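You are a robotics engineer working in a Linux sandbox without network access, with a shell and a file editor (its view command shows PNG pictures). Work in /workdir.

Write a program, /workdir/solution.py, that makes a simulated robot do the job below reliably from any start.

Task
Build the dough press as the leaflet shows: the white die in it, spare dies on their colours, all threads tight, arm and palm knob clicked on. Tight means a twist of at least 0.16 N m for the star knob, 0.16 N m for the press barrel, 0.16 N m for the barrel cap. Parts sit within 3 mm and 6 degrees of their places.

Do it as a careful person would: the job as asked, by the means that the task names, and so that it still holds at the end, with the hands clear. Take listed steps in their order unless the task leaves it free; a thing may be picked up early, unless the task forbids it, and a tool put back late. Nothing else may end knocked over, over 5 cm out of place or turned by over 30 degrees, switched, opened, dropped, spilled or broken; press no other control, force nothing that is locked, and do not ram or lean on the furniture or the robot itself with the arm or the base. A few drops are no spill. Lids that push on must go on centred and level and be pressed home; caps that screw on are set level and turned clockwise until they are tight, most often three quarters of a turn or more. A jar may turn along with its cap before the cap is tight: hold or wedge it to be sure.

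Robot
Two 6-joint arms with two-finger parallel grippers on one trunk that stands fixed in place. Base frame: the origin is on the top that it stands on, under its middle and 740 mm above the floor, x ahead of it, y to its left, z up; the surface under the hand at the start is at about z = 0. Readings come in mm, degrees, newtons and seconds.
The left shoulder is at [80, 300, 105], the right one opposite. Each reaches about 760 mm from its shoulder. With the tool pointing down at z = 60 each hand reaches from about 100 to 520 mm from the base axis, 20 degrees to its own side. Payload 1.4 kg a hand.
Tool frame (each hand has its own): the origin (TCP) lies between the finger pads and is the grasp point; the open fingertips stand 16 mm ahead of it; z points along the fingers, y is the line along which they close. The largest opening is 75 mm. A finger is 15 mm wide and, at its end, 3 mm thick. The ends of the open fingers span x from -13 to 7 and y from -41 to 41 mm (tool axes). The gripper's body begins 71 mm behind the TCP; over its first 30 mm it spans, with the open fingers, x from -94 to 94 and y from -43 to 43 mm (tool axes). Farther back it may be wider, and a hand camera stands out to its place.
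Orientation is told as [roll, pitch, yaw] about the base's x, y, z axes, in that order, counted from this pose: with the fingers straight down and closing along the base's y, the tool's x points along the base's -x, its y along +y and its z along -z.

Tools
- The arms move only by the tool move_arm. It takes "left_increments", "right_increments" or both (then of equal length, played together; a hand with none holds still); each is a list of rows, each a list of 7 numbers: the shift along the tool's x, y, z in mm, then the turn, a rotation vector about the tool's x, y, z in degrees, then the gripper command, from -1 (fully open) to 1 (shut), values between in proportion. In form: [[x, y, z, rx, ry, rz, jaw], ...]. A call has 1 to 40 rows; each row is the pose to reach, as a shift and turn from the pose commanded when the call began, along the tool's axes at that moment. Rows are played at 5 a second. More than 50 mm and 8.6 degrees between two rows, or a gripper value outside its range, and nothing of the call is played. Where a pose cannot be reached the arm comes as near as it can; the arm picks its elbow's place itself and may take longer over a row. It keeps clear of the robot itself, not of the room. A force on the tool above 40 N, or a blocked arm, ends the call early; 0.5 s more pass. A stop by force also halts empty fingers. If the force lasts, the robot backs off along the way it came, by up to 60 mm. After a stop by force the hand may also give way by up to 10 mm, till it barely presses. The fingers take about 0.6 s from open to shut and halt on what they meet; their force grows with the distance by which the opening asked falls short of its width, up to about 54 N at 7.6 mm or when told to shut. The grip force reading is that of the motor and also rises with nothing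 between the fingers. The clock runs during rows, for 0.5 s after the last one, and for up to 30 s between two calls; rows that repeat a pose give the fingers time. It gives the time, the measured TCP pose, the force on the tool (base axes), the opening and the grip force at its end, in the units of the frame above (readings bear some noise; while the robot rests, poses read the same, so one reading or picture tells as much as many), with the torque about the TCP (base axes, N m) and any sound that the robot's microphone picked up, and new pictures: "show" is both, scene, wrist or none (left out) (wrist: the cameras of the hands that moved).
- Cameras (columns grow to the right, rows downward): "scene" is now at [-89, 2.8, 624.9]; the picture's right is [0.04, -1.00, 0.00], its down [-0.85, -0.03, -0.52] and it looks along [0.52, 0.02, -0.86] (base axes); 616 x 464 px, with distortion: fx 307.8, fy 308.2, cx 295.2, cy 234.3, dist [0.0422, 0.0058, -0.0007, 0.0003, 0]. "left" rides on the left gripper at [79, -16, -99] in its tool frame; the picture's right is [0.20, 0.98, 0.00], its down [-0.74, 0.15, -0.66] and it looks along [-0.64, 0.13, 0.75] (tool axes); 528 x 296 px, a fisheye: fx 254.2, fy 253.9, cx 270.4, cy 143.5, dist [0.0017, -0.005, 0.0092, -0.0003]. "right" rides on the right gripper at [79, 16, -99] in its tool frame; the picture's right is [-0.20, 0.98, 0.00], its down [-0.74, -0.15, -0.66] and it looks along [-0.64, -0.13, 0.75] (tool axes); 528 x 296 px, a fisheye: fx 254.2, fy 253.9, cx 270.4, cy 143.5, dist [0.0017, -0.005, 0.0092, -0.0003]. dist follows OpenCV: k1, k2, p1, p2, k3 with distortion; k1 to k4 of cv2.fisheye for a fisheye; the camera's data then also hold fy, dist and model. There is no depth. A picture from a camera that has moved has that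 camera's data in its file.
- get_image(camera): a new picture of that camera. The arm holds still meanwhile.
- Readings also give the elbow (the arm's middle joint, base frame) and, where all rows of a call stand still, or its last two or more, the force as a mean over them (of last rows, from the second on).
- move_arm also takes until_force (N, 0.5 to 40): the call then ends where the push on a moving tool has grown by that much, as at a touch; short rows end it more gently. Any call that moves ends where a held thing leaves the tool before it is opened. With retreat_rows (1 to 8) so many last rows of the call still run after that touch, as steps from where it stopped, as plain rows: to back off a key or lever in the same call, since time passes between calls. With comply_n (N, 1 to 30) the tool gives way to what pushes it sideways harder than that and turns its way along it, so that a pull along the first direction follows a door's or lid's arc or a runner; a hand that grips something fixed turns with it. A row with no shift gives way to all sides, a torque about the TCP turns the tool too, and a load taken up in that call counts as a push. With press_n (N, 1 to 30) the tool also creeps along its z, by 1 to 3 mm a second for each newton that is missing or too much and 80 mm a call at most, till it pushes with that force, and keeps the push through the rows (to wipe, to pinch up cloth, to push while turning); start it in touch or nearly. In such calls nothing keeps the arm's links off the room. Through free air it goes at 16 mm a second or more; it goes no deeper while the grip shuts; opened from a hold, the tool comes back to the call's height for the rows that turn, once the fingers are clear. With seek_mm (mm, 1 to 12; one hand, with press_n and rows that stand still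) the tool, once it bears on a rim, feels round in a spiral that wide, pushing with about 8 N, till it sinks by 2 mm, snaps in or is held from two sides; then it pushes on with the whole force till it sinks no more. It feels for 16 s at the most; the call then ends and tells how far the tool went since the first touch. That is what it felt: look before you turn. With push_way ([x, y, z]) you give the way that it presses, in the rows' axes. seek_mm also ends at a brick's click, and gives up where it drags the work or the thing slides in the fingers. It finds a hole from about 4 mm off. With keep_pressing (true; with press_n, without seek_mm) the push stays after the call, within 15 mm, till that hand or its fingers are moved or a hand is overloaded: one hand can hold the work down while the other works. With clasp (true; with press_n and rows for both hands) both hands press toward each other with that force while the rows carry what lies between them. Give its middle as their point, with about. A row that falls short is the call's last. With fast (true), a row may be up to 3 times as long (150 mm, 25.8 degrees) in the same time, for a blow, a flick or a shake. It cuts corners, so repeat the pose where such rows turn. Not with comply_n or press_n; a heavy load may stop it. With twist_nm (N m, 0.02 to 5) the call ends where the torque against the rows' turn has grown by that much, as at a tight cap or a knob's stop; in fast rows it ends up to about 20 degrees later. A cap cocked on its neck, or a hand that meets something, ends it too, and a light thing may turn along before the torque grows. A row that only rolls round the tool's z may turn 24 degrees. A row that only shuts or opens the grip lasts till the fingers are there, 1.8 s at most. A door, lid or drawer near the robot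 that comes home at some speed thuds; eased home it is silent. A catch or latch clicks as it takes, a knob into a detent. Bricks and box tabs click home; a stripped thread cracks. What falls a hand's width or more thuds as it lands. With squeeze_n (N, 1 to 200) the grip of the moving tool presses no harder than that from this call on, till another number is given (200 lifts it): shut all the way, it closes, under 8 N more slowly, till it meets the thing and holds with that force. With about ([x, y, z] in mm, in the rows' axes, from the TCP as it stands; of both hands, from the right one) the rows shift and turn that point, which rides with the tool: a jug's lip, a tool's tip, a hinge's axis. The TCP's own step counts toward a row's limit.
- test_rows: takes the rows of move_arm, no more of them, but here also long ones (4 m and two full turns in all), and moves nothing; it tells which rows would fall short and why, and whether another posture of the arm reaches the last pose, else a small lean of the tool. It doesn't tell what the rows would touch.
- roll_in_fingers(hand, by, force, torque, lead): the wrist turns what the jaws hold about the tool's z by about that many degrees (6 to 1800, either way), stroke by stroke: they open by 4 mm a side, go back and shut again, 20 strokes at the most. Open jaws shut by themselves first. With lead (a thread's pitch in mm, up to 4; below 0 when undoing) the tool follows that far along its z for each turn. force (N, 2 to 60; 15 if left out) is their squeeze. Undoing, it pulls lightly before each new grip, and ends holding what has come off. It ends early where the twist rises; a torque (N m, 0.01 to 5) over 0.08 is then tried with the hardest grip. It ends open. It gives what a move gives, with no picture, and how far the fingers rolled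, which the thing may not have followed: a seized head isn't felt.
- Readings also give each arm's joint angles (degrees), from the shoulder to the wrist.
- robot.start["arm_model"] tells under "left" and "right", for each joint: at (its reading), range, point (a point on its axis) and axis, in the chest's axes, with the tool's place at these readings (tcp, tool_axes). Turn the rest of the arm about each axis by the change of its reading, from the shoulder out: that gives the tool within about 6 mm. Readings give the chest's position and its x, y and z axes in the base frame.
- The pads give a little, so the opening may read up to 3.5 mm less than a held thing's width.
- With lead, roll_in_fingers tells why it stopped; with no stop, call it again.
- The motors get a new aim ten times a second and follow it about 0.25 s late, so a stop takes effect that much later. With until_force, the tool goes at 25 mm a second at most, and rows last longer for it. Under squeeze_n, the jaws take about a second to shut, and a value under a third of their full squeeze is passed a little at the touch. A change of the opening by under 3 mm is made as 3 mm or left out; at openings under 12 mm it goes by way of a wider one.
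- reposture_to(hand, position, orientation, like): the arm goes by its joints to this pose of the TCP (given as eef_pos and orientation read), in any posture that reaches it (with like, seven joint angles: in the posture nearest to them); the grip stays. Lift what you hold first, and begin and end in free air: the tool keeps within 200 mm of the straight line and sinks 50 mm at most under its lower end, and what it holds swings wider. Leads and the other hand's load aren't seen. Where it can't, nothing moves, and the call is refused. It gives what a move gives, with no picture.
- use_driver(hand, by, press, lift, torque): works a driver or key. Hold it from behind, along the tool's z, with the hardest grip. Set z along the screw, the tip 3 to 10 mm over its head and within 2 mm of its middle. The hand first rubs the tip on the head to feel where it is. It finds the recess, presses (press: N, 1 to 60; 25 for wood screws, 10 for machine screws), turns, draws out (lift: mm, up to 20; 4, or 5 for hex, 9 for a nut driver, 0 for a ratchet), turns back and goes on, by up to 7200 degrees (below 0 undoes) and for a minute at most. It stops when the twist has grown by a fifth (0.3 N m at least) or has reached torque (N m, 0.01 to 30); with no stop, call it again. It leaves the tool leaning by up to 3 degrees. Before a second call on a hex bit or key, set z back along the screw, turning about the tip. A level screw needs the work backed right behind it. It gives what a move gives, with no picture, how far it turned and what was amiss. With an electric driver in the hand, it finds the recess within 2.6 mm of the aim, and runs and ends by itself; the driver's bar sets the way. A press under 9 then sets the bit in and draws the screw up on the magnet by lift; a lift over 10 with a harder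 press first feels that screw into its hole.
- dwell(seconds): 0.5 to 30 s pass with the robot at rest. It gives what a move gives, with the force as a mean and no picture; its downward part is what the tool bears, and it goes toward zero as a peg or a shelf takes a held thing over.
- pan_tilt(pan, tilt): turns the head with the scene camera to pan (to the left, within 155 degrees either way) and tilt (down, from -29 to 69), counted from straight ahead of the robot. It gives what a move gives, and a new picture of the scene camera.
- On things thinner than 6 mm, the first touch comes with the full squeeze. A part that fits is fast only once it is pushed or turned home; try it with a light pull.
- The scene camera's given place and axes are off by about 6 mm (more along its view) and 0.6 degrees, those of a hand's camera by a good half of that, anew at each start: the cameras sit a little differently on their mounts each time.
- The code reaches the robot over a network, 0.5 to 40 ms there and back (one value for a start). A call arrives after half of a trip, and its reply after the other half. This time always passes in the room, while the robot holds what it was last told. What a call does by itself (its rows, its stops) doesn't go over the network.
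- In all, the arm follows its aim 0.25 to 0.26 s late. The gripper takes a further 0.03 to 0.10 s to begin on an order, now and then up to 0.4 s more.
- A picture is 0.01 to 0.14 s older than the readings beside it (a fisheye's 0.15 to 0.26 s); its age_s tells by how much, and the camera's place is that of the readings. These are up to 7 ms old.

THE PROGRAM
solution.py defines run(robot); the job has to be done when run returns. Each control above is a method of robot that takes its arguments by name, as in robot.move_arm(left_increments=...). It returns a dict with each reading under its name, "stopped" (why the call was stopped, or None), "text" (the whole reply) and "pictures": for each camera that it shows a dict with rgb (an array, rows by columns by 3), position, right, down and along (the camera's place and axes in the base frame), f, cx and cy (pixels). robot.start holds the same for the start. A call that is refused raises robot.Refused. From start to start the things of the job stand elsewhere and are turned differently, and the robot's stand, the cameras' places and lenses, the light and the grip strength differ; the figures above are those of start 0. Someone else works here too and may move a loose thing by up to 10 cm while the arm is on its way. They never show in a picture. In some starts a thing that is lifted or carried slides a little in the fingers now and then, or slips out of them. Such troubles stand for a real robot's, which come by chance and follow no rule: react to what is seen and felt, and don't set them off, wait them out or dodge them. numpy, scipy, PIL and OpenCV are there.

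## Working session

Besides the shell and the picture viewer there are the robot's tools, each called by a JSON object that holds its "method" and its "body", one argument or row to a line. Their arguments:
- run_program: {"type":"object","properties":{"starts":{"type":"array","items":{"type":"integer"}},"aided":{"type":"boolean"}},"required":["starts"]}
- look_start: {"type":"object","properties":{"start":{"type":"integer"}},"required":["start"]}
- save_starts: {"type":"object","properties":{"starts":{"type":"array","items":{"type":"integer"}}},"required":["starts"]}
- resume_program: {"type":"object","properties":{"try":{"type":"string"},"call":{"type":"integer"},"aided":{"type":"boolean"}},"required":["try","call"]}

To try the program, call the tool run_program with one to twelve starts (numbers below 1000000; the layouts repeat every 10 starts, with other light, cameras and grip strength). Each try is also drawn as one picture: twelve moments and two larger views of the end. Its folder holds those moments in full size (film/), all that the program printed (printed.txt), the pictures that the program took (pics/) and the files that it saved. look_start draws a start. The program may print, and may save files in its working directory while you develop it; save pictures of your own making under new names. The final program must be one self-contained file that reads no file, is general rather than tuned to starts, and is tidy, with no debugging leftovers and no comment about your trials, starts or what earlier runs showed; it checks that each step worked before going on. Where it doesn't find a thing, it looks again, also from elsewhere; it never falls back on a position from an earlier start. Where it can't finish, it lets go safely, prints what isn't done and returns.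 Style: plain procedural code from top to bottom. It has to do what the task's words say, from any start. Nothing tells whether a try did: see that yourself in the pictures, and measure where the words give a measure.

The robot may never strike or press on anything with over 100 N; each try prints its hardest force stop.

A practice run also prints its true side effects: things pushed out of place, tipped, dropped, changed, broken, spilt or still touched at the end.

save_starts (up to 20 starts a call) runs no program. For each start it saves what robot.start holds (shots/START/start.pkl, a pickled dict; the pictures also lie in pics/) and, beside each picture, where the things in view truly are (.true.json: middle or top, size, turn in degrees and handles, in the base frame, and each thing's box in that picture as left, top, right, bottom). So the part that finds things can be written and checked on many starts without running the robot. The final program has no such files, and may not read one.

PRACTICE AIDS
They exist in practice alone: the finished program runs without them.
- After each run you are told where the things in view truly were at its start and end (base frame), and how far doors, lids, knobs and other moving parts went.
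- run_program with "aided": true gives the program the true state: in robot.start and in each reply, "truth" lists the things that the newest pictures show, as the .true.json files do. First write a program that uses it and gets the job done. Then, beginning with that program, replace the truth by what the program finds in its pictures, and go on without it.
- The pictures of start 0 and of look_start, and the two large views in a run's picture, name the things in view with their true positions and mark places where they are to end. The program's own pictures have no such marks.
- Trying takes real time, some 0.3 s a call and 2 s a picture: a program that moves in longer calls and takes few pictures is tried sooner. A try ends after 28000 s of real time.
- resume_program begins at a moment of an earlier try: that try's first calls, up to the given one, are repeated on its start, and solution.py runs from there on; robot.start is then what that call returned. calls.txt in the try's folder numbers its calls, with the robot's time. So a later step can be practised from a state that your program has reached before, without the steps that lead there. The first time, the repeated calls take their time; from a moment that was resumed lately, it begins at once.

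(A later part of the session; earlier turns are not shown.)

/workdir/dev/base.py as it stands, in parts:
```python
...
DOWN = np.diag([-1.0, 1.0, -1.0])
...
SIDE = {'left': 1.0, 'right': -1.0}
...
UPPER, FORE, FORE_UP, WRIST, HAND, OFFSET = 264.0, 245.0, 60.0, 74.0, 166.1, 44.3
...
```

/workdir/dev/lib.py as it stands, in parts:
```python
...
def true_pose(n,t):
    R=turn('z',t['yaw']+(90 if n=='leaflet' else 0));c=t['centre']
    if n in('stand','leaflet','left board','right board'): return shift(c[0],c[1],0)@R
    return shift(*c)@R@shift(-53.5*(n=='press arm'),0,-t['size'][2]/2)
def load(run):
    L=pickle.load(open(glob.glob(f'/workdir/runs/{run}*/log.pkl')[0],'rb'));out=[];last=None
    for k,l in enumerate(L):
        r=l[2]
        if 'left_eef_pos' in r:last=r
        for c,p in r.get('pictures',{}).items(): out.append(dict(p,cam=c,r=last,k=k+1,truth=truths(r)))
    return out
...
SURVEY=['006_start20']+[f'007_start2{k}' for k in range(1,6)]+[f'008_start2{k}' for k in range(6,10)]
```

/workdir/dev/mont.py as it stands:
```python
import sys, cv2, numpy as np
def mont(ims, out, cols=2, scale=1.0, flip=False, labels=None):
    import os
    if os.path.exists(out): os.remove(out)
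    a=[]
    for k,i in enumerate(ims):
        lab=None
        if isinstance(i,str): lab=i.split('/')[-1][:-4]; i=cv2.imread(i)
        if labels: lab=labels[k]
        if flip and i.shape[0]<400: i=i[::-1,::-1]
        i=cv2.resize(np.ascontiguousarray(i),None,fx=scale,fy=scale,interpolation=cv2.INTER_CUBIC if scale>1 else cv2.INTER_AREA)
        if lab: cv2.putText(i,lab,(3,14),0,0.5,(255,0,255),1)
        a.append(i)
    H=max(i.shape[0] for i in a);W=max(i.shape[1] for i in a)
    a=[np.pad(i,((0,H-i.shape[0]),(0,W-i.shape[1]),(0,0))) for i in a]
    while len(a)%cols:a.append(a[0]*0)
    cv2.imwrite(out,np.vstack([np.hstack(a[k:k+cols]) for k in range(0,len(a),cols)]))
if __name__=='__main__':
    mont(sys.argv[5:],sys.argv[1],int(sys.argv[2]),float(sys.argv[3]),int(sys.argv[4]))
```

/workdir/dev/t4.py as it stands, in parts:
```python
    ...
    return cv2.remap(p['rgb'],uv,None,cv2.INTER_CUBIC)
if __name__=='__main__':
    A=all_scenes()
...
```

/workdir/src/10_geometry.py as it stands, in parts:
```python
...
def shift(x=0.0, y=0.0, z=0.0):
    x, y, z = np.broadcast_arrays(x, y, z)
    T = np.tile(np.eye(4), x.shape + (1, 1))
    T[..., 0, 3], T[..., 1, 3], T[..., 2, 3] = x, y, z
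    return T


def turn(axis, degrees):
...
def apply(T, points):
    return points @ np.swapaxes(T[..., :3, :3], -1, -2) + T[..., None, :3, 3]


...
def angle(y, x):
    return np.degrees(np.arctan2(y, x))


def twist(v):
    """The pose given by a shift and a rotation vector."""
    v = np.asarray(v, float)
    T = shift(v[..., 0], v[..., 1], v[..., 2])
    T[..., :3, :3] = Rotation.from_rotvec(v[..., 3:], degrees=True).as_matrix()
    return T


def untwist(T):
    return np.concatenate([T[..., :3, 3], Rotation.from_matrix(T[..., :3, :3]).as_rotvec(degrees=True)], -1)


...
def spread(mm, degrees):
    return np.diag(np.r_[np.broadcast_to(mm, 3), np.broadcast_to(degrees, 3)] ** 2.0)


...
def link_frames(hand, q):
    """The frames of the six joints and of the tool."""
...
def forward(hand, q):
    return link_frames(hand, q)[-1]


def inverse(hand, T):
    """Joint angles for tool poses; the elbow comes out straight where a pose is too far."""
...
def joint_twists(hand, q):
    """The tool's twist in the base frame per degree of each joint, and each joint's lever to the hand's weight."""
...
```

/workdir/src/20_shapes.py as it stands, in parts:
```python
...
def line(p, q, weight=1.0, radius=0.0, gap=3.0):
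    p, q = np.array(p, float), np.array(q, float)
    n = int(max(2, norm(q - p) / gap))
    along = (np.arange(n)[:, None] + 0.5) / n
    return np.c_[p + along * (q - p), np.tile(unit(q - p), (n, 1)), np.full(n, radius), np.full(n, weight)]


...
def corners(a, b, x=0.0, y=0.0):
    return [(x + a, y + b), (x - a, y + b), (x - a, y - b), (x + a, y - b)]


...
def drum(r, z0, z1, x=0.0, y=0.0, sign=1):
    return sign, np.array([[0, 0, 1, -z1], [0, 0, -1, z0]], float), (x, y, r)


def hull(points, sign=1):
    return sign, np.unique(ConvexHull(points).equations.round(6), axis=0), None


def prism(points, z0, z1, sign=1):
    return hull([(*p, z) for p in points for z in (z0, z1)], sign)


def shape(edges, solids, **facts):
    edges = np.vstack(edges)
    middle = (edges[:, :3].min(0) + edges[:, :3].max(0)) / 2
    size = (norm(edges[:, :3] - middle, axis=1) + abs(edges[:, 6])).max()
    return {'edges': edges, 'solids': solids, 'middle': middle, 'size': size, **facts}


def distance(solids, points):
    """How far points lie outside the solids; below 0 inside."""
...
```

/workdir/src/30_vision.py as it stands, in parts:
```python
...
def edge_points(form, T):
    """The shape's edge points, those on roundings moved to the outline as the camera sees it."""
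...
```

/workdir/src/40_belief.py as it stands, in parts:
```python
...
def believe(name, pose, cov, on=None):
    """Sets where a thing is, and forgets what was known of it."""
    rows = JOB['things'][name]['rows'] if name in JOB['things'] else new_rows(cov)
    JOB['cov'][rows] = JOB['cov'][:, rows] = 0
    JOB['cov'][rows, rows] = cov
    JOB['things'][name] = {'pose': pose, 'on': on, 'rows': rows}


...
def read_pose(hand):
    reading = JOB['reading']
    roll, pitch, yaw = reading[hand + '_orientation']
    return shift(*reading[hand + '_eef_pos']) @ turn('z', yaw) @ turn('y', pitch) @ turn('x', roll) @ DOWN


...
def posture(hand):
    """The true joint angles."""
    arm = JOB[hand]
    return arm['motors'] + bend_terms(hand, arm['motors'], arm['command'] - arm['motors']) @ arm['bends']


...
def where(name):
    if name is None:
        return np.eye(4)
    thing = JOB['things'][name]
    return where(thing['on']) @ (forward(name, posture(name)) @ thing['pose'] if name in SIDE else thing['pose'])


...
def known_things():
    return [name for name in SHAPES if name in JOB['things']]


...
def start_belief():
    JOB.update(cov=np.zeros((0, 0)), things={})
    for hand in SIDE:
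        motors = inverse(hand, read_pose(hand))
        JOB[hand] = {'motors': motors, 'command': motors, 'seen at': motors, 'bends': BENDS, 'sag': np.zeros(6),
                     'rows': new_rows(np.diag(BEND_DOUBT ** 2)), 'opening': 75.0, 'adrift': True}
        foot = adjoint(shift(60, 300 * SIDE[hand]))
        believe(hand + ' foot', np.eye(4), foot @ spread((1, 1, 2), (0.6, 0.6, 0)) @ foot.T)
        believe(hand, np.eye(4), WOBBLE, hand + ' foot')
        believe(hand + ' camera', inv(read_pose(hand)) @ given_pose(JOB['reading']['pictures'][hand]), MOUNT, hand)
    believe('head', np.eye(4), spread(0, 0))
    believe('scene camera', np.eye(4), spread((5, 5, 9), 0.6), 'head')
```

View /workdir/pics/a.png

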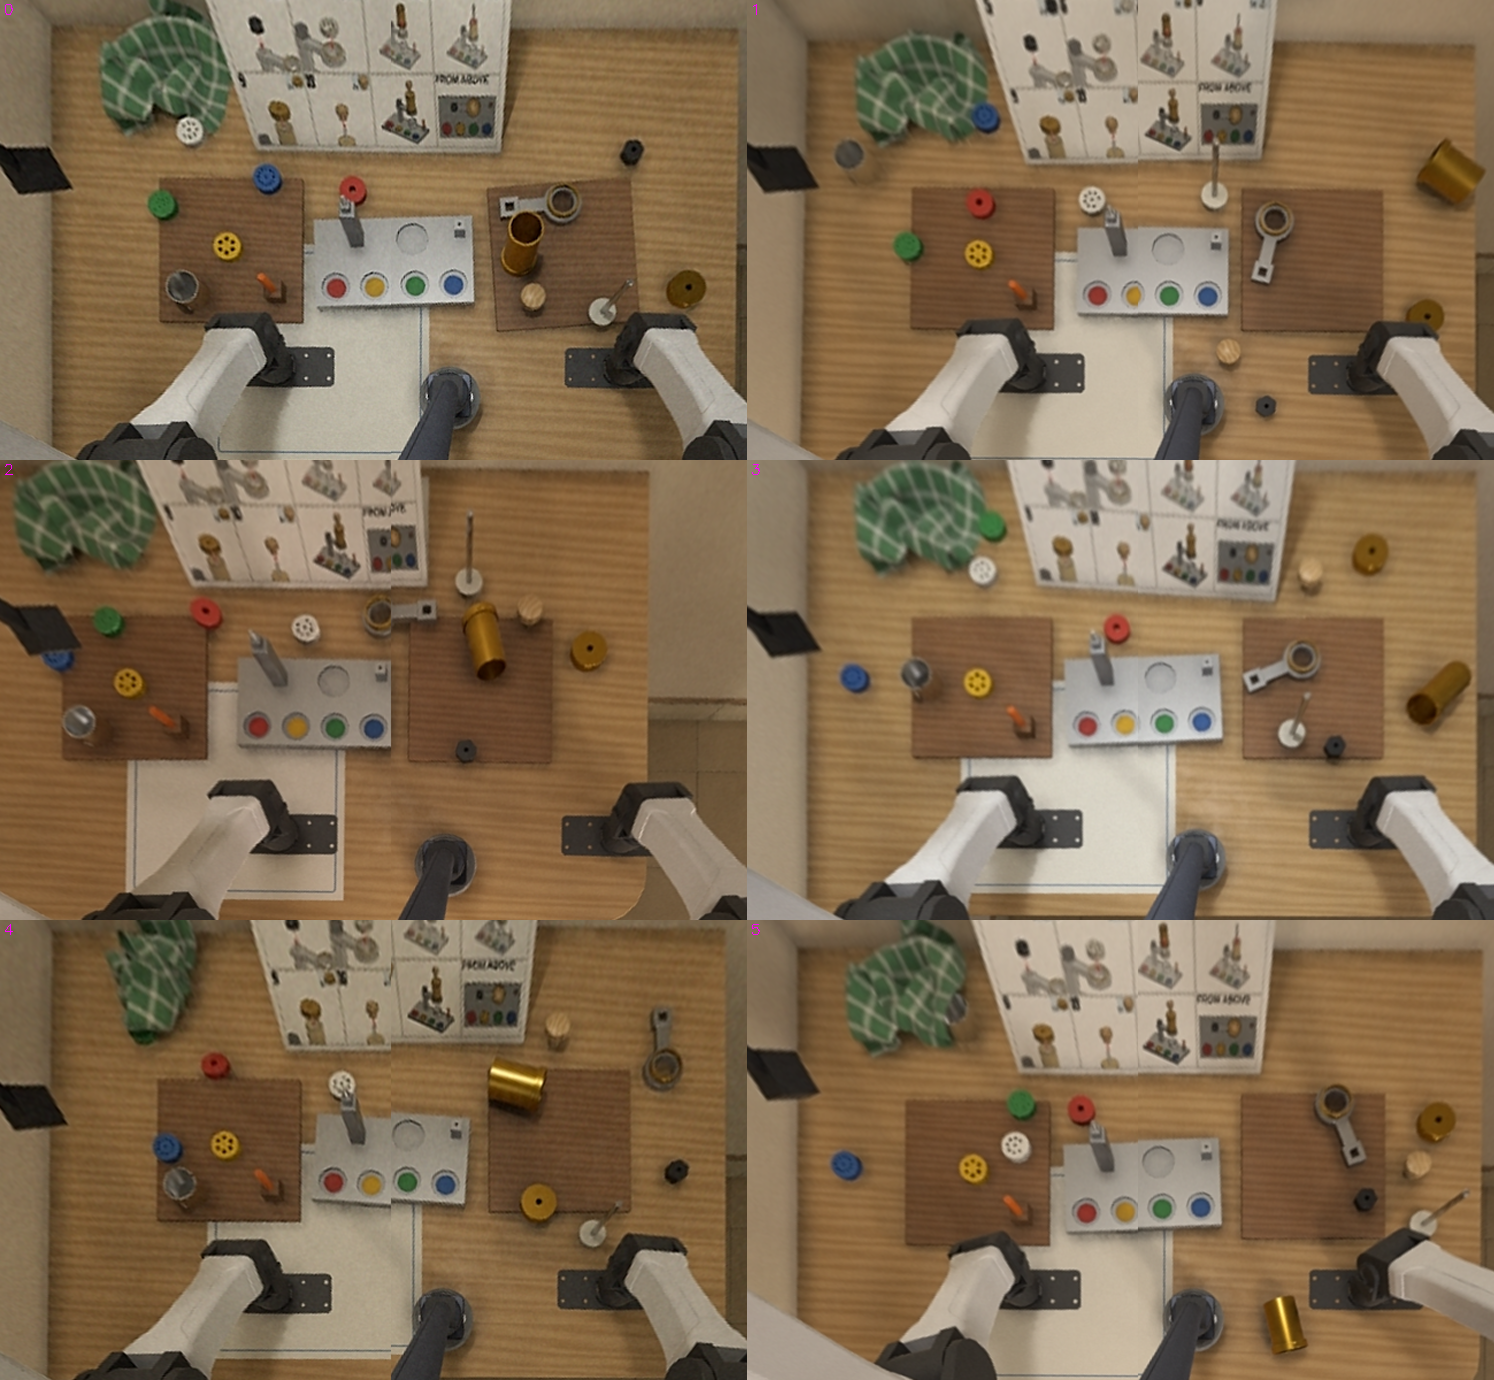

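View /workdir/pics/b.png

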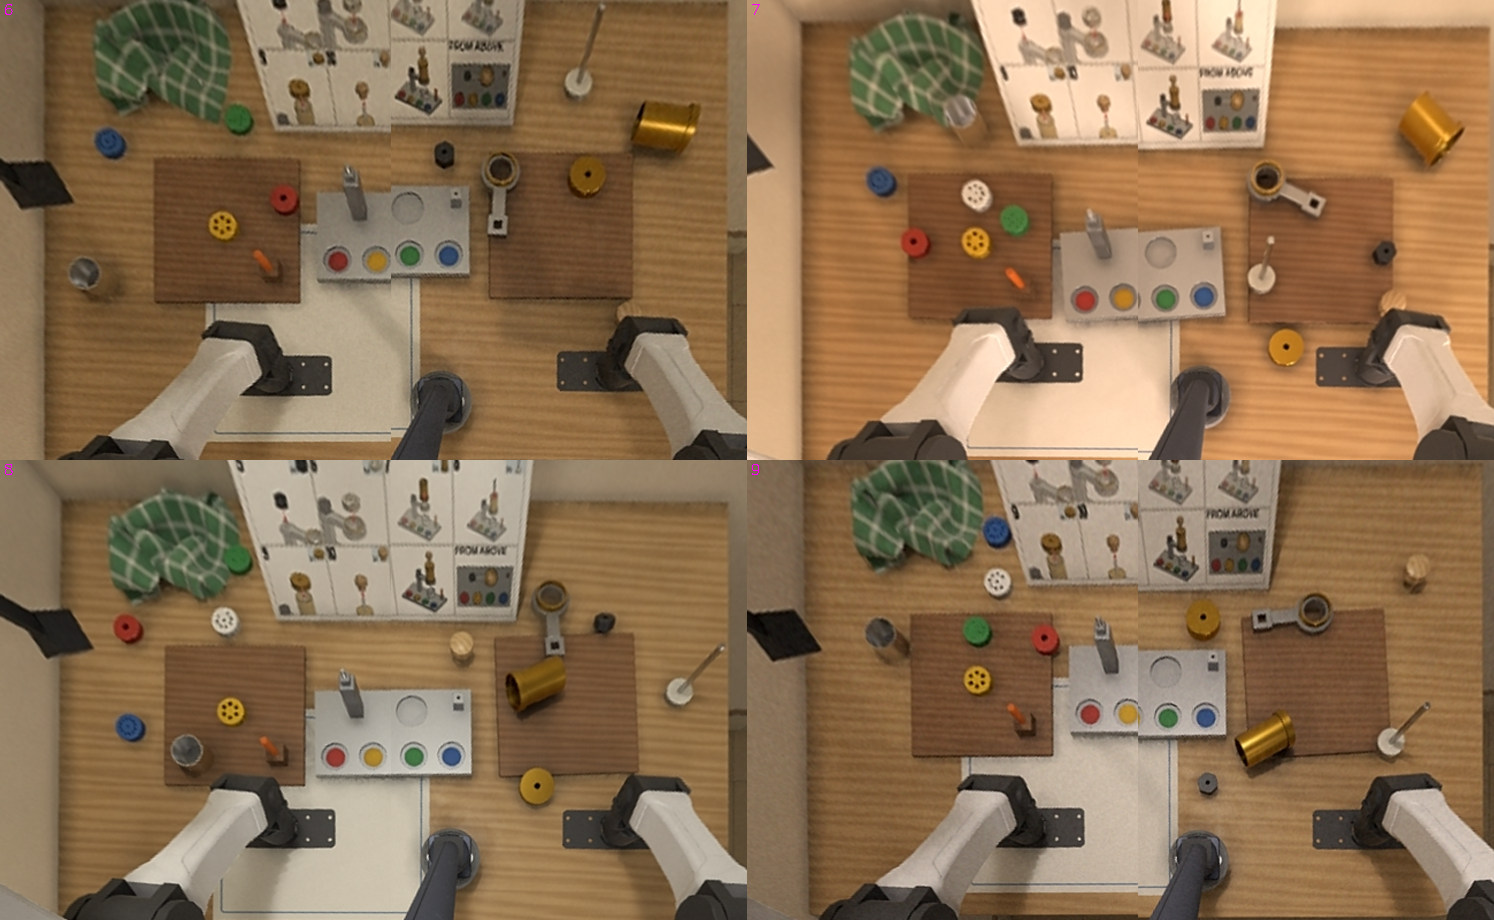

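```bash
cd /workdir/dev && cat > t7.py <<'E'
from lib import *
for run in ('005_start15','005_start3','006_start20'):
    L=pickle.load(open(f'../runs/{run}/log.pkl','rb'));D=[];Tq=[]
    for l in L:
        if len(l)<6 or l[2].get('stopped'):continue
        r=l[2];h=l[4];JOB['reading']=r
        q=inverse(h,read_pose(h));qc=inverse(h,l[5])
        J=joint_twists(h,q)[0];p=read_pose(h)[:3,3]
        v=(J[:3]+np.radians(np.cross(J[3:].T,p).T))*180/np.pi/1000
        tau=v.T@np.array(r[h+'_wrist_force'])+J[3:].T@np.array(r[h+'_wrist_torque'])
        D.append(qc-q);Tq.append(tau)
    D=np.array(D);Tq=np.array(Tq)
    print(run,len(D))
    if len(D)>5:
      for j in range(6):
        a=np.polyfit(D[:,j],Tq[:,j],1);print(j+1,'Nm/rad %.1f'%(a[0]*57.3),'off %.2f'%a[1],'res %.2f'%np.std(Tq[:,j]-np.polyval(a,D[:,j])),'range',D[:,j].min().round(2),D[:,j].max().round(2))
print(L[-3][2].keys()); print(L[0][2]['text'][:900])
E
python3 t7.py; head -c 1500 ../runs/006_start20/calls.txt
```

```text
005_start15 98
1 Nm/rad -38.4 off 0.04 res 0.18 range -0.86 0.63
2 Nm/rad 30.2 off 0.14 res 0.51 range -1.31 0.95
3 Nm/rad -97.4 off -0.30 res 0.53 range -1.69 1.4
4 Nm/rad 5.7 off -0.17 res 0.87 range -1.86 1.01
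5 Nm/rad 0.1 off 0.02 res 0.17 range -1.22 1.41
6 Nm/rad -8.3 off 0.01 res 0.07 range -0.87 1.53
005_start3 93
1 Nm/rad -36.6 off -0.01 res 0.25 range -0.66 0.78
2 Nm/rad 23.2 off 0.13 res 0.49 range -1.44 1.17
3 Nm/rad -96.2 off -0.32 res 0.64 range -1.64 1.57
4 Nm/rad 12.7 off -0.27 res 0.95 range -1.93 1.02
5 Nm/rad -1.5 off 0.02 res 0.17 range -1.19 1.05
6 Nm/rad -8.9 off 0.00 res 0.07 range -1.01 1.24
006_start20 92
1 Nm/rad -35.9 off -0.00 res 0.19 range -0.6 0.29
2 Nm/rad 18.7 off 0.16 res 0.45 range -1.18 1.0
3 Nm/rad -99.7 off -0.30 res 0.45 range -1.4 1.77
4 Nm/rad 27.1 off -0.04 res 0.67 range -2.29 0.89
5 Nm/rad -4.8 off -0.05 res 0.14 range -0.86 0.73
6 Nm/rad -7.1 off 0.01 res 0.07 range -0.89 0.79
dict_keys(['stopped', 'text', 'time', 'left_eef_pos', 'left_orientation', 'left_wrist_force', 'left_wrist_torque', 'left_opening', 'left_grip_force', 'left_joint angles', 'left_elbow', 'right_eef_pos', 'right_orientation', 'right_wrist_force', 'right_wrist_torque', 'right_opening', 'right_grip_force', 'right_joint angles', 'right_elbow', "left joints allow a turn about the tool's z of", 'chest position', 'chest axes', 'head pan, tilt', 'truth', 'pictures'])
time: 0.9
left_eef_pos: [376.7, 295.5, 176.5]
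left_orientation: [-0.7, -14.7, 0.3]
left_wrist_force: [1.9, -1.2, 5.9]
left_wrist_torque: [-0.11, 0.03, 0.09]
left_opening: 75.1
left_grip_force: 0.1
left_joint angles: [0.4, 6.9, 0.0, 84.7, 73.7, 89.4, 0.7]
left_elbow: [112.0, 299.9, 367.0]
right_eef_pos: [397.9, -294.1, 125.3]
right_orientation: [0.6, 0.5, -0.2]
right_wrist_force: [0.2, 1.0, 0.4]
right_wrist_torque: [-0.02, -0.01, 0.0]
right_opening: 75.1
right_grip_force: 0.0
right_joint angles: [0.6, 25.3, 0.0, 73.5, 81.7, 89.4, 0.8]
right_elbow: [192.8, -299.0, 344.0]
chest position: [0.0, 0.1, 105.1]
chest axes: [[1.0, 0.0, 0.0001], [0.0, 1.0, 0.0], [-0.0001, 0.0, 1.0]]
head pan, tilt: [2.6, 59.2]
1 0.9 s reposture_to
2 1.9 s reposture_to
3 4.4 s move_arm
4 5.7 s pan_tilt
5 7.3 s pan_tilt
6 11.0 s move_arm
7 11.0 s get_image
8 11.0 s get_image
9 13.2 s move_arm
10 13.2 s get_image
11 13.2 s get_image
12 15.4 s move_arm
13 15.4 s get_image
14 15.4 s get_image
15 17.4 s move_arm
16 17.4 s get_image
17 17.4 s get_image
18 19.6 s move_arm
19 19.6 s get_image
20 23.4 s move_arm
21 25.1 s move_arm
22 26.2 s move_arm
23 27.4 s move_arm
24 28.5 s move_arm
25 29.6 s move_arm
26 31.7 s dwell
27 33.2 s move_arm
28 34.3 s move_arm
29 35.5 s move_arm
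30 36.6 s move_arm
31 37.8 s move_arm
32 39.8 s dwell
33 41.3 s move_arm
34 42.5 s move_arm
35 43.6 s move_arm
36 44.7 s move_arm
37 45.9 s move_arm
38 47.9 s dwell
39 49.2 s move_arm
40 50.4 s move_arm
41 51.5 s move_arm
42 52.6 s move_arm
43 53.8 s move_arm
44 55.8 s dwell
45 57.9 s move_arm
46 59.1 s move_arm
47 60.2 s move_arm
48 61.3 s move_arm
49 62.5 s move_arm
50 64.5 s dwell
51 65.8 s move_arm
52 67.0 s move_arm
53 68.1 s move_arm
54 69.2 s move_arm
55 70.4 s move_arm
56 72.4 s dwell
57 75.1 s move_arm
58 77.3 s move_arm
59 79.4 s move_arm
60 81.5 s move_arm
61 83.7 s move_arm
62 85.7 s dwell
63 88.7 s move_arm
64 90.8 s move_arm
65 92.9 s move_arm
66 95.1 s move_arm
67 97.2 s move_arm
68 99.2 s dwell
69 102.6 s move_arm
70 104.7 s move_arm
71 106.8 s move_arm
72 109.0 s move_arm
73 111.1 s move_arm
74 113.1 s dwell
75 115.7 s move_arm
76 117.8 s move_arm
77 119.9 s move_arm
78 122.1 s move_arm
79 124.2 s move_arm
80 126.2 s d
```

```bash
cd /workdir && ls runs/004_start3/film runs/003_start3/film runs/005_start3/film && python3 dev/mont.py pics/a.png 2 1 0 $(ls runs/004_start3/film/* | sed -n '3p;6p;9p;13p')
```

```text
runs/003_start3/film:
00_0s.png
01_0s.png
02_3s.png
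03_3s.png
04_9s.png
05_9s.png
06_14s.png
07_14s.png
08_20s.png
09_20s.png
10_24s.png
11_24s.png

runs/004_start3/film:
00_0s.png
01_6s.png
02_13s.png
03_24s.png
04_30s.png
05_36s.png
06_42s.png
07_48s.png
08_54s.png
09_66s.png
10_72s.png
11_76s.png

runs/005_start3/film:
00_0s.png
01_12s.png
02_29s.png
03_40s.png
04_56s.png
05_67s.png
06_84s.png
07_97s.png
08_116s.png
09_129s.png
10_155s.png
11_157s.png
```

View /workdir/pics/a.png

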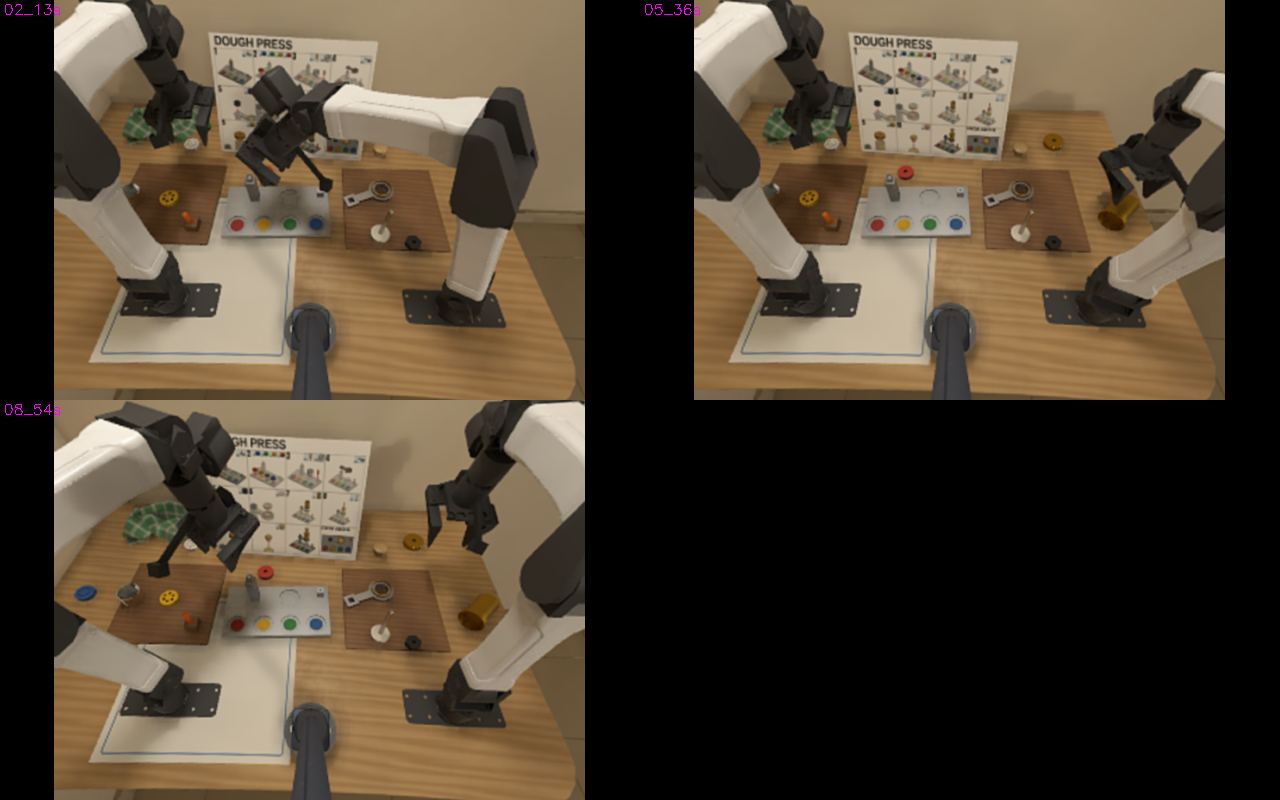

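```bash
cd /workdir && cat > src/50_room.py <<'E'
# ---------------------------------------------------------------- room for the arms

LINK_BALLS = {1: [(0, 0, z, 42) for z in (0, 55, 110, 165, 215, 264)],
              2: [(-60, 0, z, 40) for z in (30, 85, 140, 195, 245)], 3: [(0, 0, 37, 40), (0, 0, 74, 42)]}
HAND_BALLS = [(-44, 0, -135, 36), (-44, 0, -105, 36), (-72, 0, -86, 22), (0, 25, -84, 19), (0, -25, -84, 19)]
HAND_BALLS += [(x, y, -86, 21) for x in (-58, -25) for y in (-70, -38, 38, 70)]
CAMERA_BALLS = [(79, -16, -101, 21), (45, -12, -116, 13), (15, -6, -130, 13)]
FINGER_BALLS = [(4.7, 1.4, 13.1, 2), (-4.3, 1.4, 13.1, 2), (4, 2.2, 3, 3), (-11, 2, 3, 3), (3, 3.2, -10, 4.5),
                (-20, 2.5, -10, 4.5), (1, 7, -28, 8), (-30, 6, -28, 8), (-1, 14, -52, 14), (-26, 13, -52, 14), (-48, 10, -56, 13)]
POLE = [drum(50, 0, 50), drum(36, 0, 105, -12), hull([(x - z * 0.267, y, z) for x, y in corners(24, 24) for z in (0, 700)])]
PLATES = {hand: [prism(corners(36, 100, 60, 300 * s), 0, 6)] for hand, s in SIDE.items()}
BASES = {hand: [drum(42, 0, 105, 60, 300 * s)] for hand, s in SIDE.items()}
FAR = 60.0


def arm_balls(hand, q, opening, load=None):
    """Balls that cover an arm: their centres and radii. Those of the links come first, those of fingers and load last."""
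    frames = link_frames(hand, q)
    fingers = np.array(FINGER_BALLS) + (0, opening / 2, 0, 0)
    tool = [HAND_BALLS, np.array(CAMERA_BALLS) * (1, SIDE[hand], 1, 1), fingers, fingers * (1, -1, 1, 1)]
    if load:
        points = edge_points(SHAPES[load[0]], shift(300, 0, 300))
        points = apply(load[1], points[::max(1, len(points) // 40)])
        tool.append(np.c_[points, np.zeros(len(points))])
    groups = {k: np.array(balls, float) for k, balls in {**LINK_BALLS, 6: np.vstack(tool)}.items()}
    return (np.concatenate([apply(frames[k], balls[:, :3]) for k, balls in groups.items()], -2),
            np.concatenate([balls[:, 3] for balls in groups.values()]))


def load_of(hand):
    return next(((name, JOB['things'][name]['pose']) for name in known_things() if JOB['things'][name]['on'] == hand), None)


def room(hand, q, opening, load=None, skip=(), finger_worth=1.0):
    """The least gap between an arm at these true joint angles and all else; gaps at fingers and load may count for more."""
    centres, radii = arm_balls(hand, q, opening, load)
    links, coarse = sum(map(len, LINK_BALLS.values())), sum(map(len, [*LINK_BALLS.values(), HAND_BALLS, CAMERA_BALLS]))
    other, = set(SIDE) - {hand}
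    gaps = np.minimum(centres[..., 2], distance(POLE + PLATES[hand] + PLATES[other] + BASES[other], centres))
    gaps[..., 2:] = np.minimum(gaps[..., 2:], JOB['left bound'] - centres[..., 2:, 1])
    own = norm(centres[..., links:, None, :] - centres[..., None, :4, :], axis=-1).min(-1) - radii[0]
    gaps[..., links:] = np.minimum(gaps[..., links:], np.minimum(own, distance(BASES[hand], centres[..., links:, :])))
    placed = apply(where(hand + ' foot'), centres)
    for name in known_things():
        if name not in skip and JOB['things'][name]['on'] != hand:
            form, T = SHAPES[name], where(name)
            near = norm(placed - apply(T, form['middle'][None]), axis=-1) < form['size'] + radii + FAR
            gaps[near] = np.minimum(gaps[near], distance(form['solids'], apply(inv(T), placed[near])))
    for centre, radius in zip(*arm_balls(other, posture(other), JOB[other]['opening'])):
        if radius > 7 and abs(centre[1] - np.clip(centre[1], centres[..., 1].min(), centres[..., 1].max())) < 150:
            gaps = np.minimum(gaps, norm(centres - centre, axis=-1) - radius - 10)
    gaps = gaps - radii
    gaps[..., coarse:] *= finger_worth
    return np.minimum(gaps[..., 1:].min(-1), FAR)


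def joints_for(hand, T):
    """The true joint angles that put the tool at a pose."""
    return inverse(hand, inv(where(hand + ' foot')) @ T @ inv(JOB['things'][hand]['pose']))


def slack(hand, q):
    """How far, in degrees, the motors are from their limits and the wrist from the first axis."""
    motors = q - (posture(hand) - JOB[hand]['motors'])
    pitches = np.radians(np.cumsum(motors[..., 1:4], -1))
    out = SHOULDER + (np.sin(pitches) * (UPPER_ARM, FOREARM, WRIST)).sum(-1) - FOREARM_RISE * np.cos(pitches[..., 1])
    return np.minimum(np.minimum(motors - LOWEST, HIGHEST - motors).min(-1), (out - 105) / 3)


def find_way(hand, goal):
    """A smooth way in joint space that keeps clear of things, bent at random till it does."""
    start, load = posture(hand), load_of(hand)
    opening = JOB['reading'][hand + '_opening'] if load else JOB[hand]['opening']
    along = np.linspace(0, 1, int(np.clip(abs(goal - start).max() / 2.5, 8, 36)))[:, None]
    straight = start + along * (goal - start)
    bows = np.sin(np.pi * along * (1, 2, 3)) / (1, 2, 3)
    ends = room(hand, straight[[0, -1]], opening, load)
    strayed = np.minimum(along, 1 - along)[:, 0] * len(along) * 4
    wanted = np.minimum(32, np.where(along[:, 0] < 0.5, ends[0], ends[1]) + strayed)
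    least = min(0, *slack(hand, straight[[0, -1]]))
    random = np.random.default_rng(len(along) + int(JOB['reading']['time']))
    best = np.zeros((3, 6))
    for k, scatter in enumerate((0, 6, 12, 20, 10, 5, 3, 25, 15, 8, 4)):
        tries = best + scatter * random.normal(size=(70 if k else 1, 3, 6)) * random.uniform(0.2, 1, (70 if k else 1, 1, 1))
        tries[0] = best
        ways = straight + bows @ tries
        gaps = room(hand, ways, opening, load)
        lack = np.maximum(wanted - gaps, 0) + 8 * np.maximum(least - slack(hand, ways), 0)
        costs = (lack ** 2).mean(1) + 0.2 * lack.max(1) ** 2 + 0.25 * norm(np.diff(ways, axis=1), axis=2).sum(1)
        i = costs.argmin()
        best = tries[i]
        fair = (gaps[i] >= np.minimum(wanted - 3, 10)).all() and slack(hand, ways[i]).min() > least - 2
        if lack[i].max() < 4 and k in (0, 4, 5) or fair and k >= 6:
            return ways[i]
    raise RuntimeError('found no clear way for the %s arm' % hand)


E
cat > src/55_motion.py <<'E'
# ---------------------------------------------------------------- moving the arms
# The joints are springs with friction: a command leads its joint by the friction's share, and by that of a wanted force.

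LAG = np.array([0.4, 0.8, 0.95, 0.72, 0.72, 0.62])
STIFFNESS = np.radians([80, 80, 80, 10, 10, 10])


def act(control, **arguments):
    """Calls a control of the robot and takes in its readings."""
    reply = getattr(JOB['robot'], control)(**arguments)
    if 'left_eef_pos' in reply:
        JOB['reading'] = reply
        for hand in SIDE:
            JOB[hand]['motors'] = inverse(hand, read_pose(hand))
    return reply


def anchor(hand):
    """Commands the pose that the tool has, so that the commanded pose is known again."""
    arm, reading = JOB[hand], JOB['reading']
    arm['command'], arm['adrift'] = arm['motors'], False
    act('reposture_to', hand=hand, position=reading[hand + '_eef_pos'], orientation=reading[hand + '_orientation'])


def play(hand, commands, **options):
    """Plays joint commands as rows; raises if they were cut short or the hand lost its load."""
    arm = JOB[hand]
    if arm['adrift']:
        anchor(hand)
    rows = [arm['command']]
    for command in commands:
        step = untwist(inv(forward(hand, rows[-1])) @ forward(hand, command))
        rows += list(np.linspace(rows[-1], command, int(max(norm(step[:3]) / 46, norm(step[3:]) / 8.2)) + 2)[1:])
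    for k in range(1, len(rows), 40):
        steps = untwist(inv(forward(hand, arm['command'])) @ forward(hand, rows[k:k + 40]))
        steps = np.c_[steps, np.full(len(steps), 1 - arm['opening'] / 37.5)]
        reply = act('move_arm', **{hand + '_increments': steps.tolist()}, **options)
        arm['command'] = rows[k:k + 40][-1]
        halted = reply['stopped'] or 'out of reach' in reply['text'] and 'a pose was out of reach'
        if halted or 'press_n' in options:
            arm['command'], arm['adrift'] = arm['motors'], True
        load = load_of(hand)
        if load and reply[hand + '_opening'] < arm['held width'] - 6:
            believe(load[0], where(load[0]), spread(30, 30))
            raise RuntimeError('the %s slipped out of the fingers' % load[0])
        if halted and not options:
            raise RuntimeError('the %s arm stopped: %s' % (hand, halted))
    return reply


def steer(hand, way, rest=2, force=(0, 0, 0), at=None, **options):
    """Follows true joint angles, one for each row, with a lead against friction and for a force at a point."""
    arm = JOB[hand]
    if arm['adrift']:
        anchor(hand)
    bend, before = posture(hand) - arm['motors'], arm['motors']
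    lead, here, heading, commands = arm['command'] - before - arm['push'], before, np.zeros(6), []
    for q in np.array(way) - bend:
        moving = abs(q - here) > 0.05
        heading = np.where(moving, np.sign(q - here), heading)
        taut = heading * (lead - arm['sag']) > 0.6 * LAG
        sure = np.clip(heading * (lead - arm['sag']), 0, 1.3 * LAG)
        lead = np.where(moving, arm['sag'] + heading * np.where(taut, sure, 0.9 * LAG), lead)
        here = np.where(moving, q, here)
        commands.append(here + lead)
    push = np.zeros(6)
    if at is not None:
        push = joint_twists(hand, way[-1])[0].T @ np.r_[force, np.radians(np.cross(at, force))] * 0.0573 / STIFFNESS
    commands = commands + np.linspace(arm['push'], push, len(commands) + 1)[1:]
    arm['push'] = push
    reply = play(hand, [*commands] + [commands[-1]] * rest, **options)
    if at is None and rest > 1 and not arm['adrift'] and not options:
        surprise = np.clip(arm['command'] - arm['motors'] - heading * LAG - arm['sag'], -0.4, 0.4)
        arm['sag'] = np.clip(arm['sag'] + 0.3 * surprise * (heading * (arm['motors'] - before) > 0.5), -0.8, 0.8)
    return reply


def paced(hand, way, mm):
    """Cuts a way into rows of at most so many mm, easing in and out."""
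    poses = forward(hand, way)
    steps = untwist(inv(poses[:-1]) @ poses[1:])
    lengths = np.max([norm(steps[:, :3], axis=1), 6 * norm(steps[:, 3:], axis=1), 4 * abs(np.diff(way, axis=0)).max(1)], 0)
    marks = np.r_[0, np.cumsum(lengths + 1e-6)]
    count = int(marks[-1] / mm + 0.6) + 1 + (marks[-1] > mm)
    ramp = np.arange(1, count + 1)
    pace = np.minimum(1, np.minimum(ramp / 2, ramp[::-1] / 2.5))
    return np.stack([np.interp(np.cumsum(pace) / pace.sum() * marks[-1], marks, joint) for joint in np.transpose(way)], 1)


def travel(hand, goal, rest=2):
    steer(hand, paced(hand, find_way(hand, goal), 36 if load_of(hand) else 42), rest)


def glide(hand, T, mm=12, **options):
    """Moves the tool to a pose in a straight line."""
    start = where(hand)
    way = joints_for(hand, start @ twist(np.linspace(0, 1, 12)[:, None] * untwist(inv(start) @ T)))
    if slack(hand, way[-1]) < -3:
        raise RuntimeError('a pose is beyond the %s arm' % hand)
    return steer(hand, paced(hand, way, mm), **options)


def settle(hand, T, tolerance, tries=3):
    """Corrects the tool's place till it is within the tolerance."""
    for _ in range(tries):
        if norm((where(hand) - T)[:3, 3] * (1, 1, 0.6)) < tolerance:
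            break
        glide(hand, T, rest=1)


def set_jaws(hand, opening, rest=0):
    JOB[hand]['opening'] = float(np.clip(opening, 0, 75))
    if JOB[hand]['adrift']:
        anchor(hand)
    play(hand, [JOB[hand]['command']] * (1 + rest))


PARKED = np.array([0, -35, 95, 15, 90, 0.0])


def park(hand):
    if abs(posture(hand) - PARKED).max() > 8:
        travel(hand, PARKED, 0)


E
cat > src/60_plan.py <<'E'
# ---------------------------------------------------------------- choosing grips
# A grip is the tool's pose in the part's frame. Round parts may be taken from any side and set down in any turn.

def grips(heights, depth, tilts, width, sides=np.arange(0, 360, 15), headings=(0,), x=0.0):
    """Grips whose pads meet the part at these heights, so far ahead of the TCP, with the tool tilted about its closing line."""
    styles = list(itertools.product(heights, tilts, headings))
    poses = [shift(x, 0, height) @ turn('z', heading) @ turn('y', -tilt) @ DOWN @ shift(z=-depth) for height, tilt, heading in styles]
    return {'poses': np.array(poses), 'costs': np.array([(tilt / 25) ** 2 for _, tilt, _ in styles]), 'width': width,
            'sides': turn('z', np.array(sides)), 'depth': depth}


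MILD = (-40, -30, -20, -10, 0, 10, 20, 30, 40)
STEEP = MILD + (-75, -62, -50, 50, 62, 75)
GRIPS = {**dict.fromkeys([*POCKETS, 'white die'], grips([8.5], 11, MILD, 46)),
         'cleaning pin': grips([48], 5, STEEP, 13), 'drip cup': grips([22], 5, STEEP, 52),
         'press arm': grips([7.5], 10, MILD, 31.6, [0], (0, 180)), 'star knob': grips([12], 8, STEEP, 31.9, np.arange(30, 360, 60)),
         'barrel': grips([45, 60], 2, STEEP, 53), 'plunger': grips([88], 4, STEEP, 9.8),
         'barrel cap': grips([10], 9, STEEP, 60), 'palm knob': grips([23.5], 8, STEEP, 40)}

# Each part: what it goes on, its place there, how far above that it first meets it, and how it is made fast.
ARM_RING = 90.0
STEPS = {**{name: ('stand', shift(x, POCKET_ROW, POCKET_FLOOR), 4.5, 'laid') for name, x in POCKETS.items()},
         'cleaning pin': ('stand', shift(*PIN_BLOCK, BLOCK_TOP - 21.5), 21.5, 'laid'),
         'drip cup': ('stand', shift(*PRESS_AXIS, POCKET_FLOOR), 4.5, 'laid'),
         'press arm': ('stand', shift(*POST, POST_TOP), 26.5, 'clicked'),
         'star knob': ('stand', shift(*POST, 105), 15, 'screwed'),
         'white die': ('press arm', shift(ARM_RING, 0, 14.8), 4.9, 'laid'),
         'barrel': ('press arm', shift(ARM_RING, 0, 11.5), 15.3, 'screwed'),
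         'plunger': ('barrel', shift(z=15.3), 69.7, 'laid'),
         'barrel cap': ('barrel', shift(z=74), 56.3, 'screwed'),
         'palm knob': ('plunger', shift(z=101), 14, 'clicked')}
HOVER = 14.0
BARRED = 1000.0


def wide(name):
    return min(75, GRIPS[name]['width'] + 20)


def backed_off(name, grip):
    """The grip drawn back along the fingers till their tips are clear of the part."""
    points = apply(inv(grip), SHAPES[name]['edges'][::5, :3])
    return grip @ shift(z=points[..., 2].min(-1) - 15 - 18)


def strain_of(hand, name, poses, skip=()):
    """What it costs to pass through tool poses, the first of them at the part; rows are choices."""
    q = joints_for(hand, poses)
    spare = slack(hand, q).min(-1)
    costs = np.full(spare.shape, BARRED)
    able = spare > 0
    if able.any():
        q = q[able]
        gap = room(hand, q, wide(name), skip=(name, *skip), finger_worth=5).min(-1)
        costs[able] = (BARRED * (gap < 0) + (np.maximum(22 - gap, 0) / 7) ** 2 + (np.maximum(10 - spare[able], 0) / 5) ** 2
                       + (q[:, 0, 5] / 90) ** 2 + ((q[:, 0, 4] - 90) / 45) ** 2 + (np.maximum(60 - q[:, 0, 2], 0) / 25) ** 2)
    return costs


def handling_costs(hand, name, pose, grip, rise, sunk=0.0):
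    """The cost of taking or leaving a part at these poses with these grips."""
    at = shift(z=sunk) @ pose @ grip
    away = shift(z=sunk) @ pose @ backed_off(name, grip)
    return strain_of(hand, name, np.stack([at, (at + away) / 2, away, shift(z=rise) @ at], -3))


def taking_costs(hand, name, pose):
    """For each grip and each side of the part."""
    grip = GRIPS[name]
    return handling_costs(hand, name, pose, grip['sides'] @ grip['poses'][:, None], 30) + grip['costs'][:, None]


def seat_turns(name):
    return np.zeros(1) if name == 'press arm' else np.arange(0, 360, 10.0)


def seat_of(name):
    parent, seat = STEPS[name][:2]
    return where(parent) @ seat


def seating_costs(hand, name, grip):
    """For each of these grips and each turn of the part on its seat; a thread needs room to be turned clockwise."""
    rise, fastening = STEPS[name][2:]
    seats = seat_of(name) @ turn('z', seat_turns(name))
    costs = handling_costs(hand, name, seats, grip[:, None], rise + HOVER, 2.5 if fastening == 'laid' else 0.5)
    if fastening == 'screwed':
        turning = strain_of(hand, name, (seats @ grip[:, None])[:, :, None])
        stroke = np.cumprod([np.roll(turning, k, 1) < 12 for k in range(1, 10)], 0).sum(0)
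        costs = costs + 0.5 * (9 - stroke) + BARRED * (stroke < 4)
    return costs


def support(x, y):
    """The height of the surface at a place, and how far the nearest board's edge is."""
    out = [abs(apply(inv(where(name)), np.stack([x, y, 0 * x], -1))[..., :2]).max(-1) - 125
           for name in known_things() if 'board' in name] + [np.full(np.shape(x), 200.0)]
    return 8.0 * (np.min(out, 0) < 0), abs(np.array(out)).min(0)


def free_places(name):
    """Level places where a part can stand for a while, the roomiest first."""
    x, y = (a.ravel() for a in np.mgrid[130:480:12.0, -260:420:12.0])
    height, edge = support(x, y)
    points = np.c_[x, y, height + 6]
    gaps = distance(POLE + sum([*BASES.values(), *PLATES.values()], []), points) - 30
    for other in known_things():
        if other != name and 'board' not in other:
            gaps = np.minimum(gaps, distance(SHAPES[other]['solids'], apply(inv(where(other)), points)))
    reach = norm(SHAPES[name]['edges'][:, :2] - SHAPES[name]['middle'][:2], axis=1).max()
    merit = np.where((gaps > reach + 14) & (edge > reach + 7), np.minimum(gaps - reach, 60) - 0.05 * abs(y - where('stand')[1, 3] + 100), -BARRED)
    places = []
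    while len(places) < 10 and merit.max() > -BARRED:
        i = merit.argmax()
        merit[np.hypot(x - x[i], y - y[i]) < 55] = -BARRED
        for heading in np.arange(0, 360, 45) if name == 'press arm' else [0]:
            places.append(shift(x[i], y[i], height[i]) @ turn('z', heading) @ shift(-SHAPES[name]['middle'][0]))
    return places


def plan(name):
    """The hand and grip with which to take a part, and the place to set it down if it has to be taken anew (else None)."""
    pose, grip = where(name), GRIPS[name]
    taking = {hand: taking_costs(hand, name, pose) + JOB['failed'].get((name, hand), 0) for hand in SIDE}
    seating = {hand: seating_costs(hand, name, grip['poses']).min(1) + grip['costs'] for hand in SIDE}
    choices = [(taking[hand].min(1) + seating[hand], hand, None) for hand in SIDE]
    if min(costs.min() for costs, _, _ in choices) > 10:
        for place in free_places(name):
            there = {hand: taking_costs(hand, name, place).min(1) for hand in SIDE}
            onward = min((there[hand] + seating[hand]).min() for hand in SIDE)
            detour = 8 + 0.005 * norm((place - pose)[:2, 3])
            choices += [(taking[hand].min(1) + there[hand] + onward + detour, hand, place) for hand in SIDE]
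    costs, hand, place = min(choices, key=lambda choice: choice[0].min())
    if costs.min() >= BARRED:
        raise RuntimeError('found no grip for the %s' % name)
    return hand, costs.argmin(), place


E
sed -i "s/'opening': 75.0, 'adrift': True}/'opening': 75.0, 'adrift': True, 'push': np.zeros(6)}/" src/40_belief.py
cat >> dev/lib.py <<'E'
def layout_truth(i):
    T={}
    for p in load(SURVEY[i]):
        for n,t in p['truth'].items(): T[n]=t
    return T
E
cd dev; python3 - <<'E'
from lib import *
print(layout_truth(1)['barrel']); print(layout_truth(8)['star knob'])
E
```

```text
{'name': 'press barrel', 'centre': [398.0, -435.0, 29.0], 'size': [60.0, 60.0, 85.0], 'yaw': -47.0, 'tilt': 93, 'foot_top_z': [-8.0, 65.0]}
{'name': 'star knob', 'centre': [420.0, -269.0, 13.0], 'size': [36.0, 36.0, 19.0], 'yaw': 124.0, 'tilt': 29, 'foot_top_z': [-8.0, 33.0]}
```

```bash
cd /workdir/dev && cat > t8.py <<'E'
from lib import *
HEAD={1:-140,2:-170,3:135,4:-95,5:5,6:90,7:45,8:115,9:120}
def fake(i):
    r=pickle.load(open(f'../shots/{i}/start.pkl','rb'));JOB.clear();JOB['reading']=r;JOB['failed']={};start_belief()
    for h in SIDE: JOB[h]['motors']=JOB[h]['command']=PARKED.copy()
    T=layout_truth(i)
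    for n,t in T.items():
        if n in SHAPES:
            P=true_pose(n,t)
            if n=='cleaning pin':P=shift(*t['centre'][:2],8.5)
            if n=='barrel' and t.get('tilt',0)>45:P=shift(*t['centre'])@turn('z',HEAD[i])@turn('y',93)@shift(z=-42.5)
            believe(n,P,spread(1,1))
    JOB['left bound']=max(450,max(where(n)[1,3] for n in known_things() if 'board' not in n))+55
if __name__=='__main__':
  for i in map(int,sys.argv[1]):
    fake(i);out=[];t=time.time()
    for n in STEPS:
        if n not in JOB['things']: believe(n,shift(560,480,0),spread(1,1))
        s=n.replace(' die','').replace('barrel cap','cap').replace('cleaning ','').replace('drip ','').replace('press ','').replace(' knob','')+':'
        for k in range(3):
            try: h,g,pl=plan(n)
            except RuntimeError as e: s+='FAIL';break
            G=GRIPS[n]['poses'][g];s+='%s%d'%(h[0].upper(),round(angle(G[0,2],-G[2,2])*(1 if G[0,0]<0 else -1)))+'/%.0f'%taking_costs(h,n,where(n))[g].min()
            if pl is None: s+='/%.0f'%seating_costs(h,n,G[None]).min();break
            s+='>';believe(n,pl,spread(1,1))
        believe(n,STEPS[n][1],spread(1,1),STEPS[n][0]);out.append(s)
    print(i,' '.join(out),'%.0fs'%(time.time()-t))
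E
python3 t8.py 0123456789
```

```text
0 red:L0/0/3 yellow:L0/0/2 green:L-20/2/6 blue:L0/0/3 pin:L10/1/0 cup:L0/0/0 arm:R-10/9>L10/4/1 star:R30/2/1 white:L10/1/0 barrel:L20/1/1 plunger:L40/3/0 cap:R40/11/0 palm:L40/3/0 3s
1 red:L0/0/3 yellow:L0/0/2 green:L0/0/2 blue:L0/1/2 pin:L10/1/0 cup:L-30/3/1 arm:L10/1/1 star:L10/1/0 white:L10/0/0 barrel:R50/6/0 plunger:R40/3/0 cap:R0/0>L30/5/2 palm:R40/3/0 4s
2 red:L0/1/2 yellow:L0/0/3 green:L0/2/2 blue:L-20/3/6 pin:L10/0/0 cup:L0/0/0 arm:FAIL star:L10/0/0 white:L0/2/3 barrel:L50/6/0 plunger:L40/3/0 cap:L40/6/0 palm:L40/3/0 3s
3 red:L0/0/3 yellow:L0/0/2 green:L20/1/6 blue:L-20/3/6 pin:L10/0/0 cup:L0/0/0 arm:L10/4/1 star:R-10/1>L10/1/0 white:L10/0/0 barrel:R-50/4>R30/1/0 plunger:L40/3/0 cap:R40/6/1 palm:R40/3/0 3s
4 red:L0/0/3 yellow:L0/0/2 green:L30/4/8 blue:L0/0/2 pin:L10/0/0 cup:L0/0/0 arm:R30/9/1 star:R30/2/2 white:L10/1/0 barrel:R50/6/0 plunger:L40/3/0 cap:L30/4/2 palm:R40/3/0 3s
5 red:L0/2/3 yellow:L0/0/2 green:L0/0/2 blue:L-10/5/4 pin:L10/1/0 cup:L10/0/0 arm:R0/2>L10/4/1 star:R0/0>L10/0/0 white:L10/0/0 barrel:L50/7/0 plunger:R10/2>L40/3/0 cap:R40/6/0 palm:R40/3/0 4s
6 red:L0/0/3 yellow:L0/0/2 green:L0/1/2 blue:L20/2/6 pin:L10/0/0 cup:L30/2/2 arm:L10/4/1 star:L10/3/0 white:L20/2/0 barrel:R62/11/0 plunger:R40/3/1 cap:R40/6/1 palm:R-20/2>L40/3/0 4s
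7 red:L0/0/5 yellow:L0/0/2 green:L0/0/2 blue:L-20/2/6 pin:L10/1/0 cup:L10/0/0 arm:R0/2>L0/3/3 star:R30/3/0 white:L10/0/0 barrel:R75/11/1 plunger:R40/3/0 cap:L30/4/2 palm:R-10/1>L40/3/0 4s
8 red:L-20/4/6 yellow:L0/0/2 green:L-20/2/6 blue:L-20/3/6 pin:L10/1/0 cup:L0/0/0 arm:FAIL star:R0/8>R30/2/0 white:L10/1/0 barrel:R62/13/0 plunger:R40/3/0 cap:L30/3/2 palm:R40/4/0 4s
9 red:L0/0/3 yellow:L0/0/2 green:L0/0/2 blue:L20/2/6 pin:L10/0/0 cup:L-30/3/2 arm:L30/10/1 star:L10/0/0 white:L10/0/1 barrel:R62/8/0 plunger:L62/7/0 cap:R40/7/1 palm:R40/3/0 4s
```

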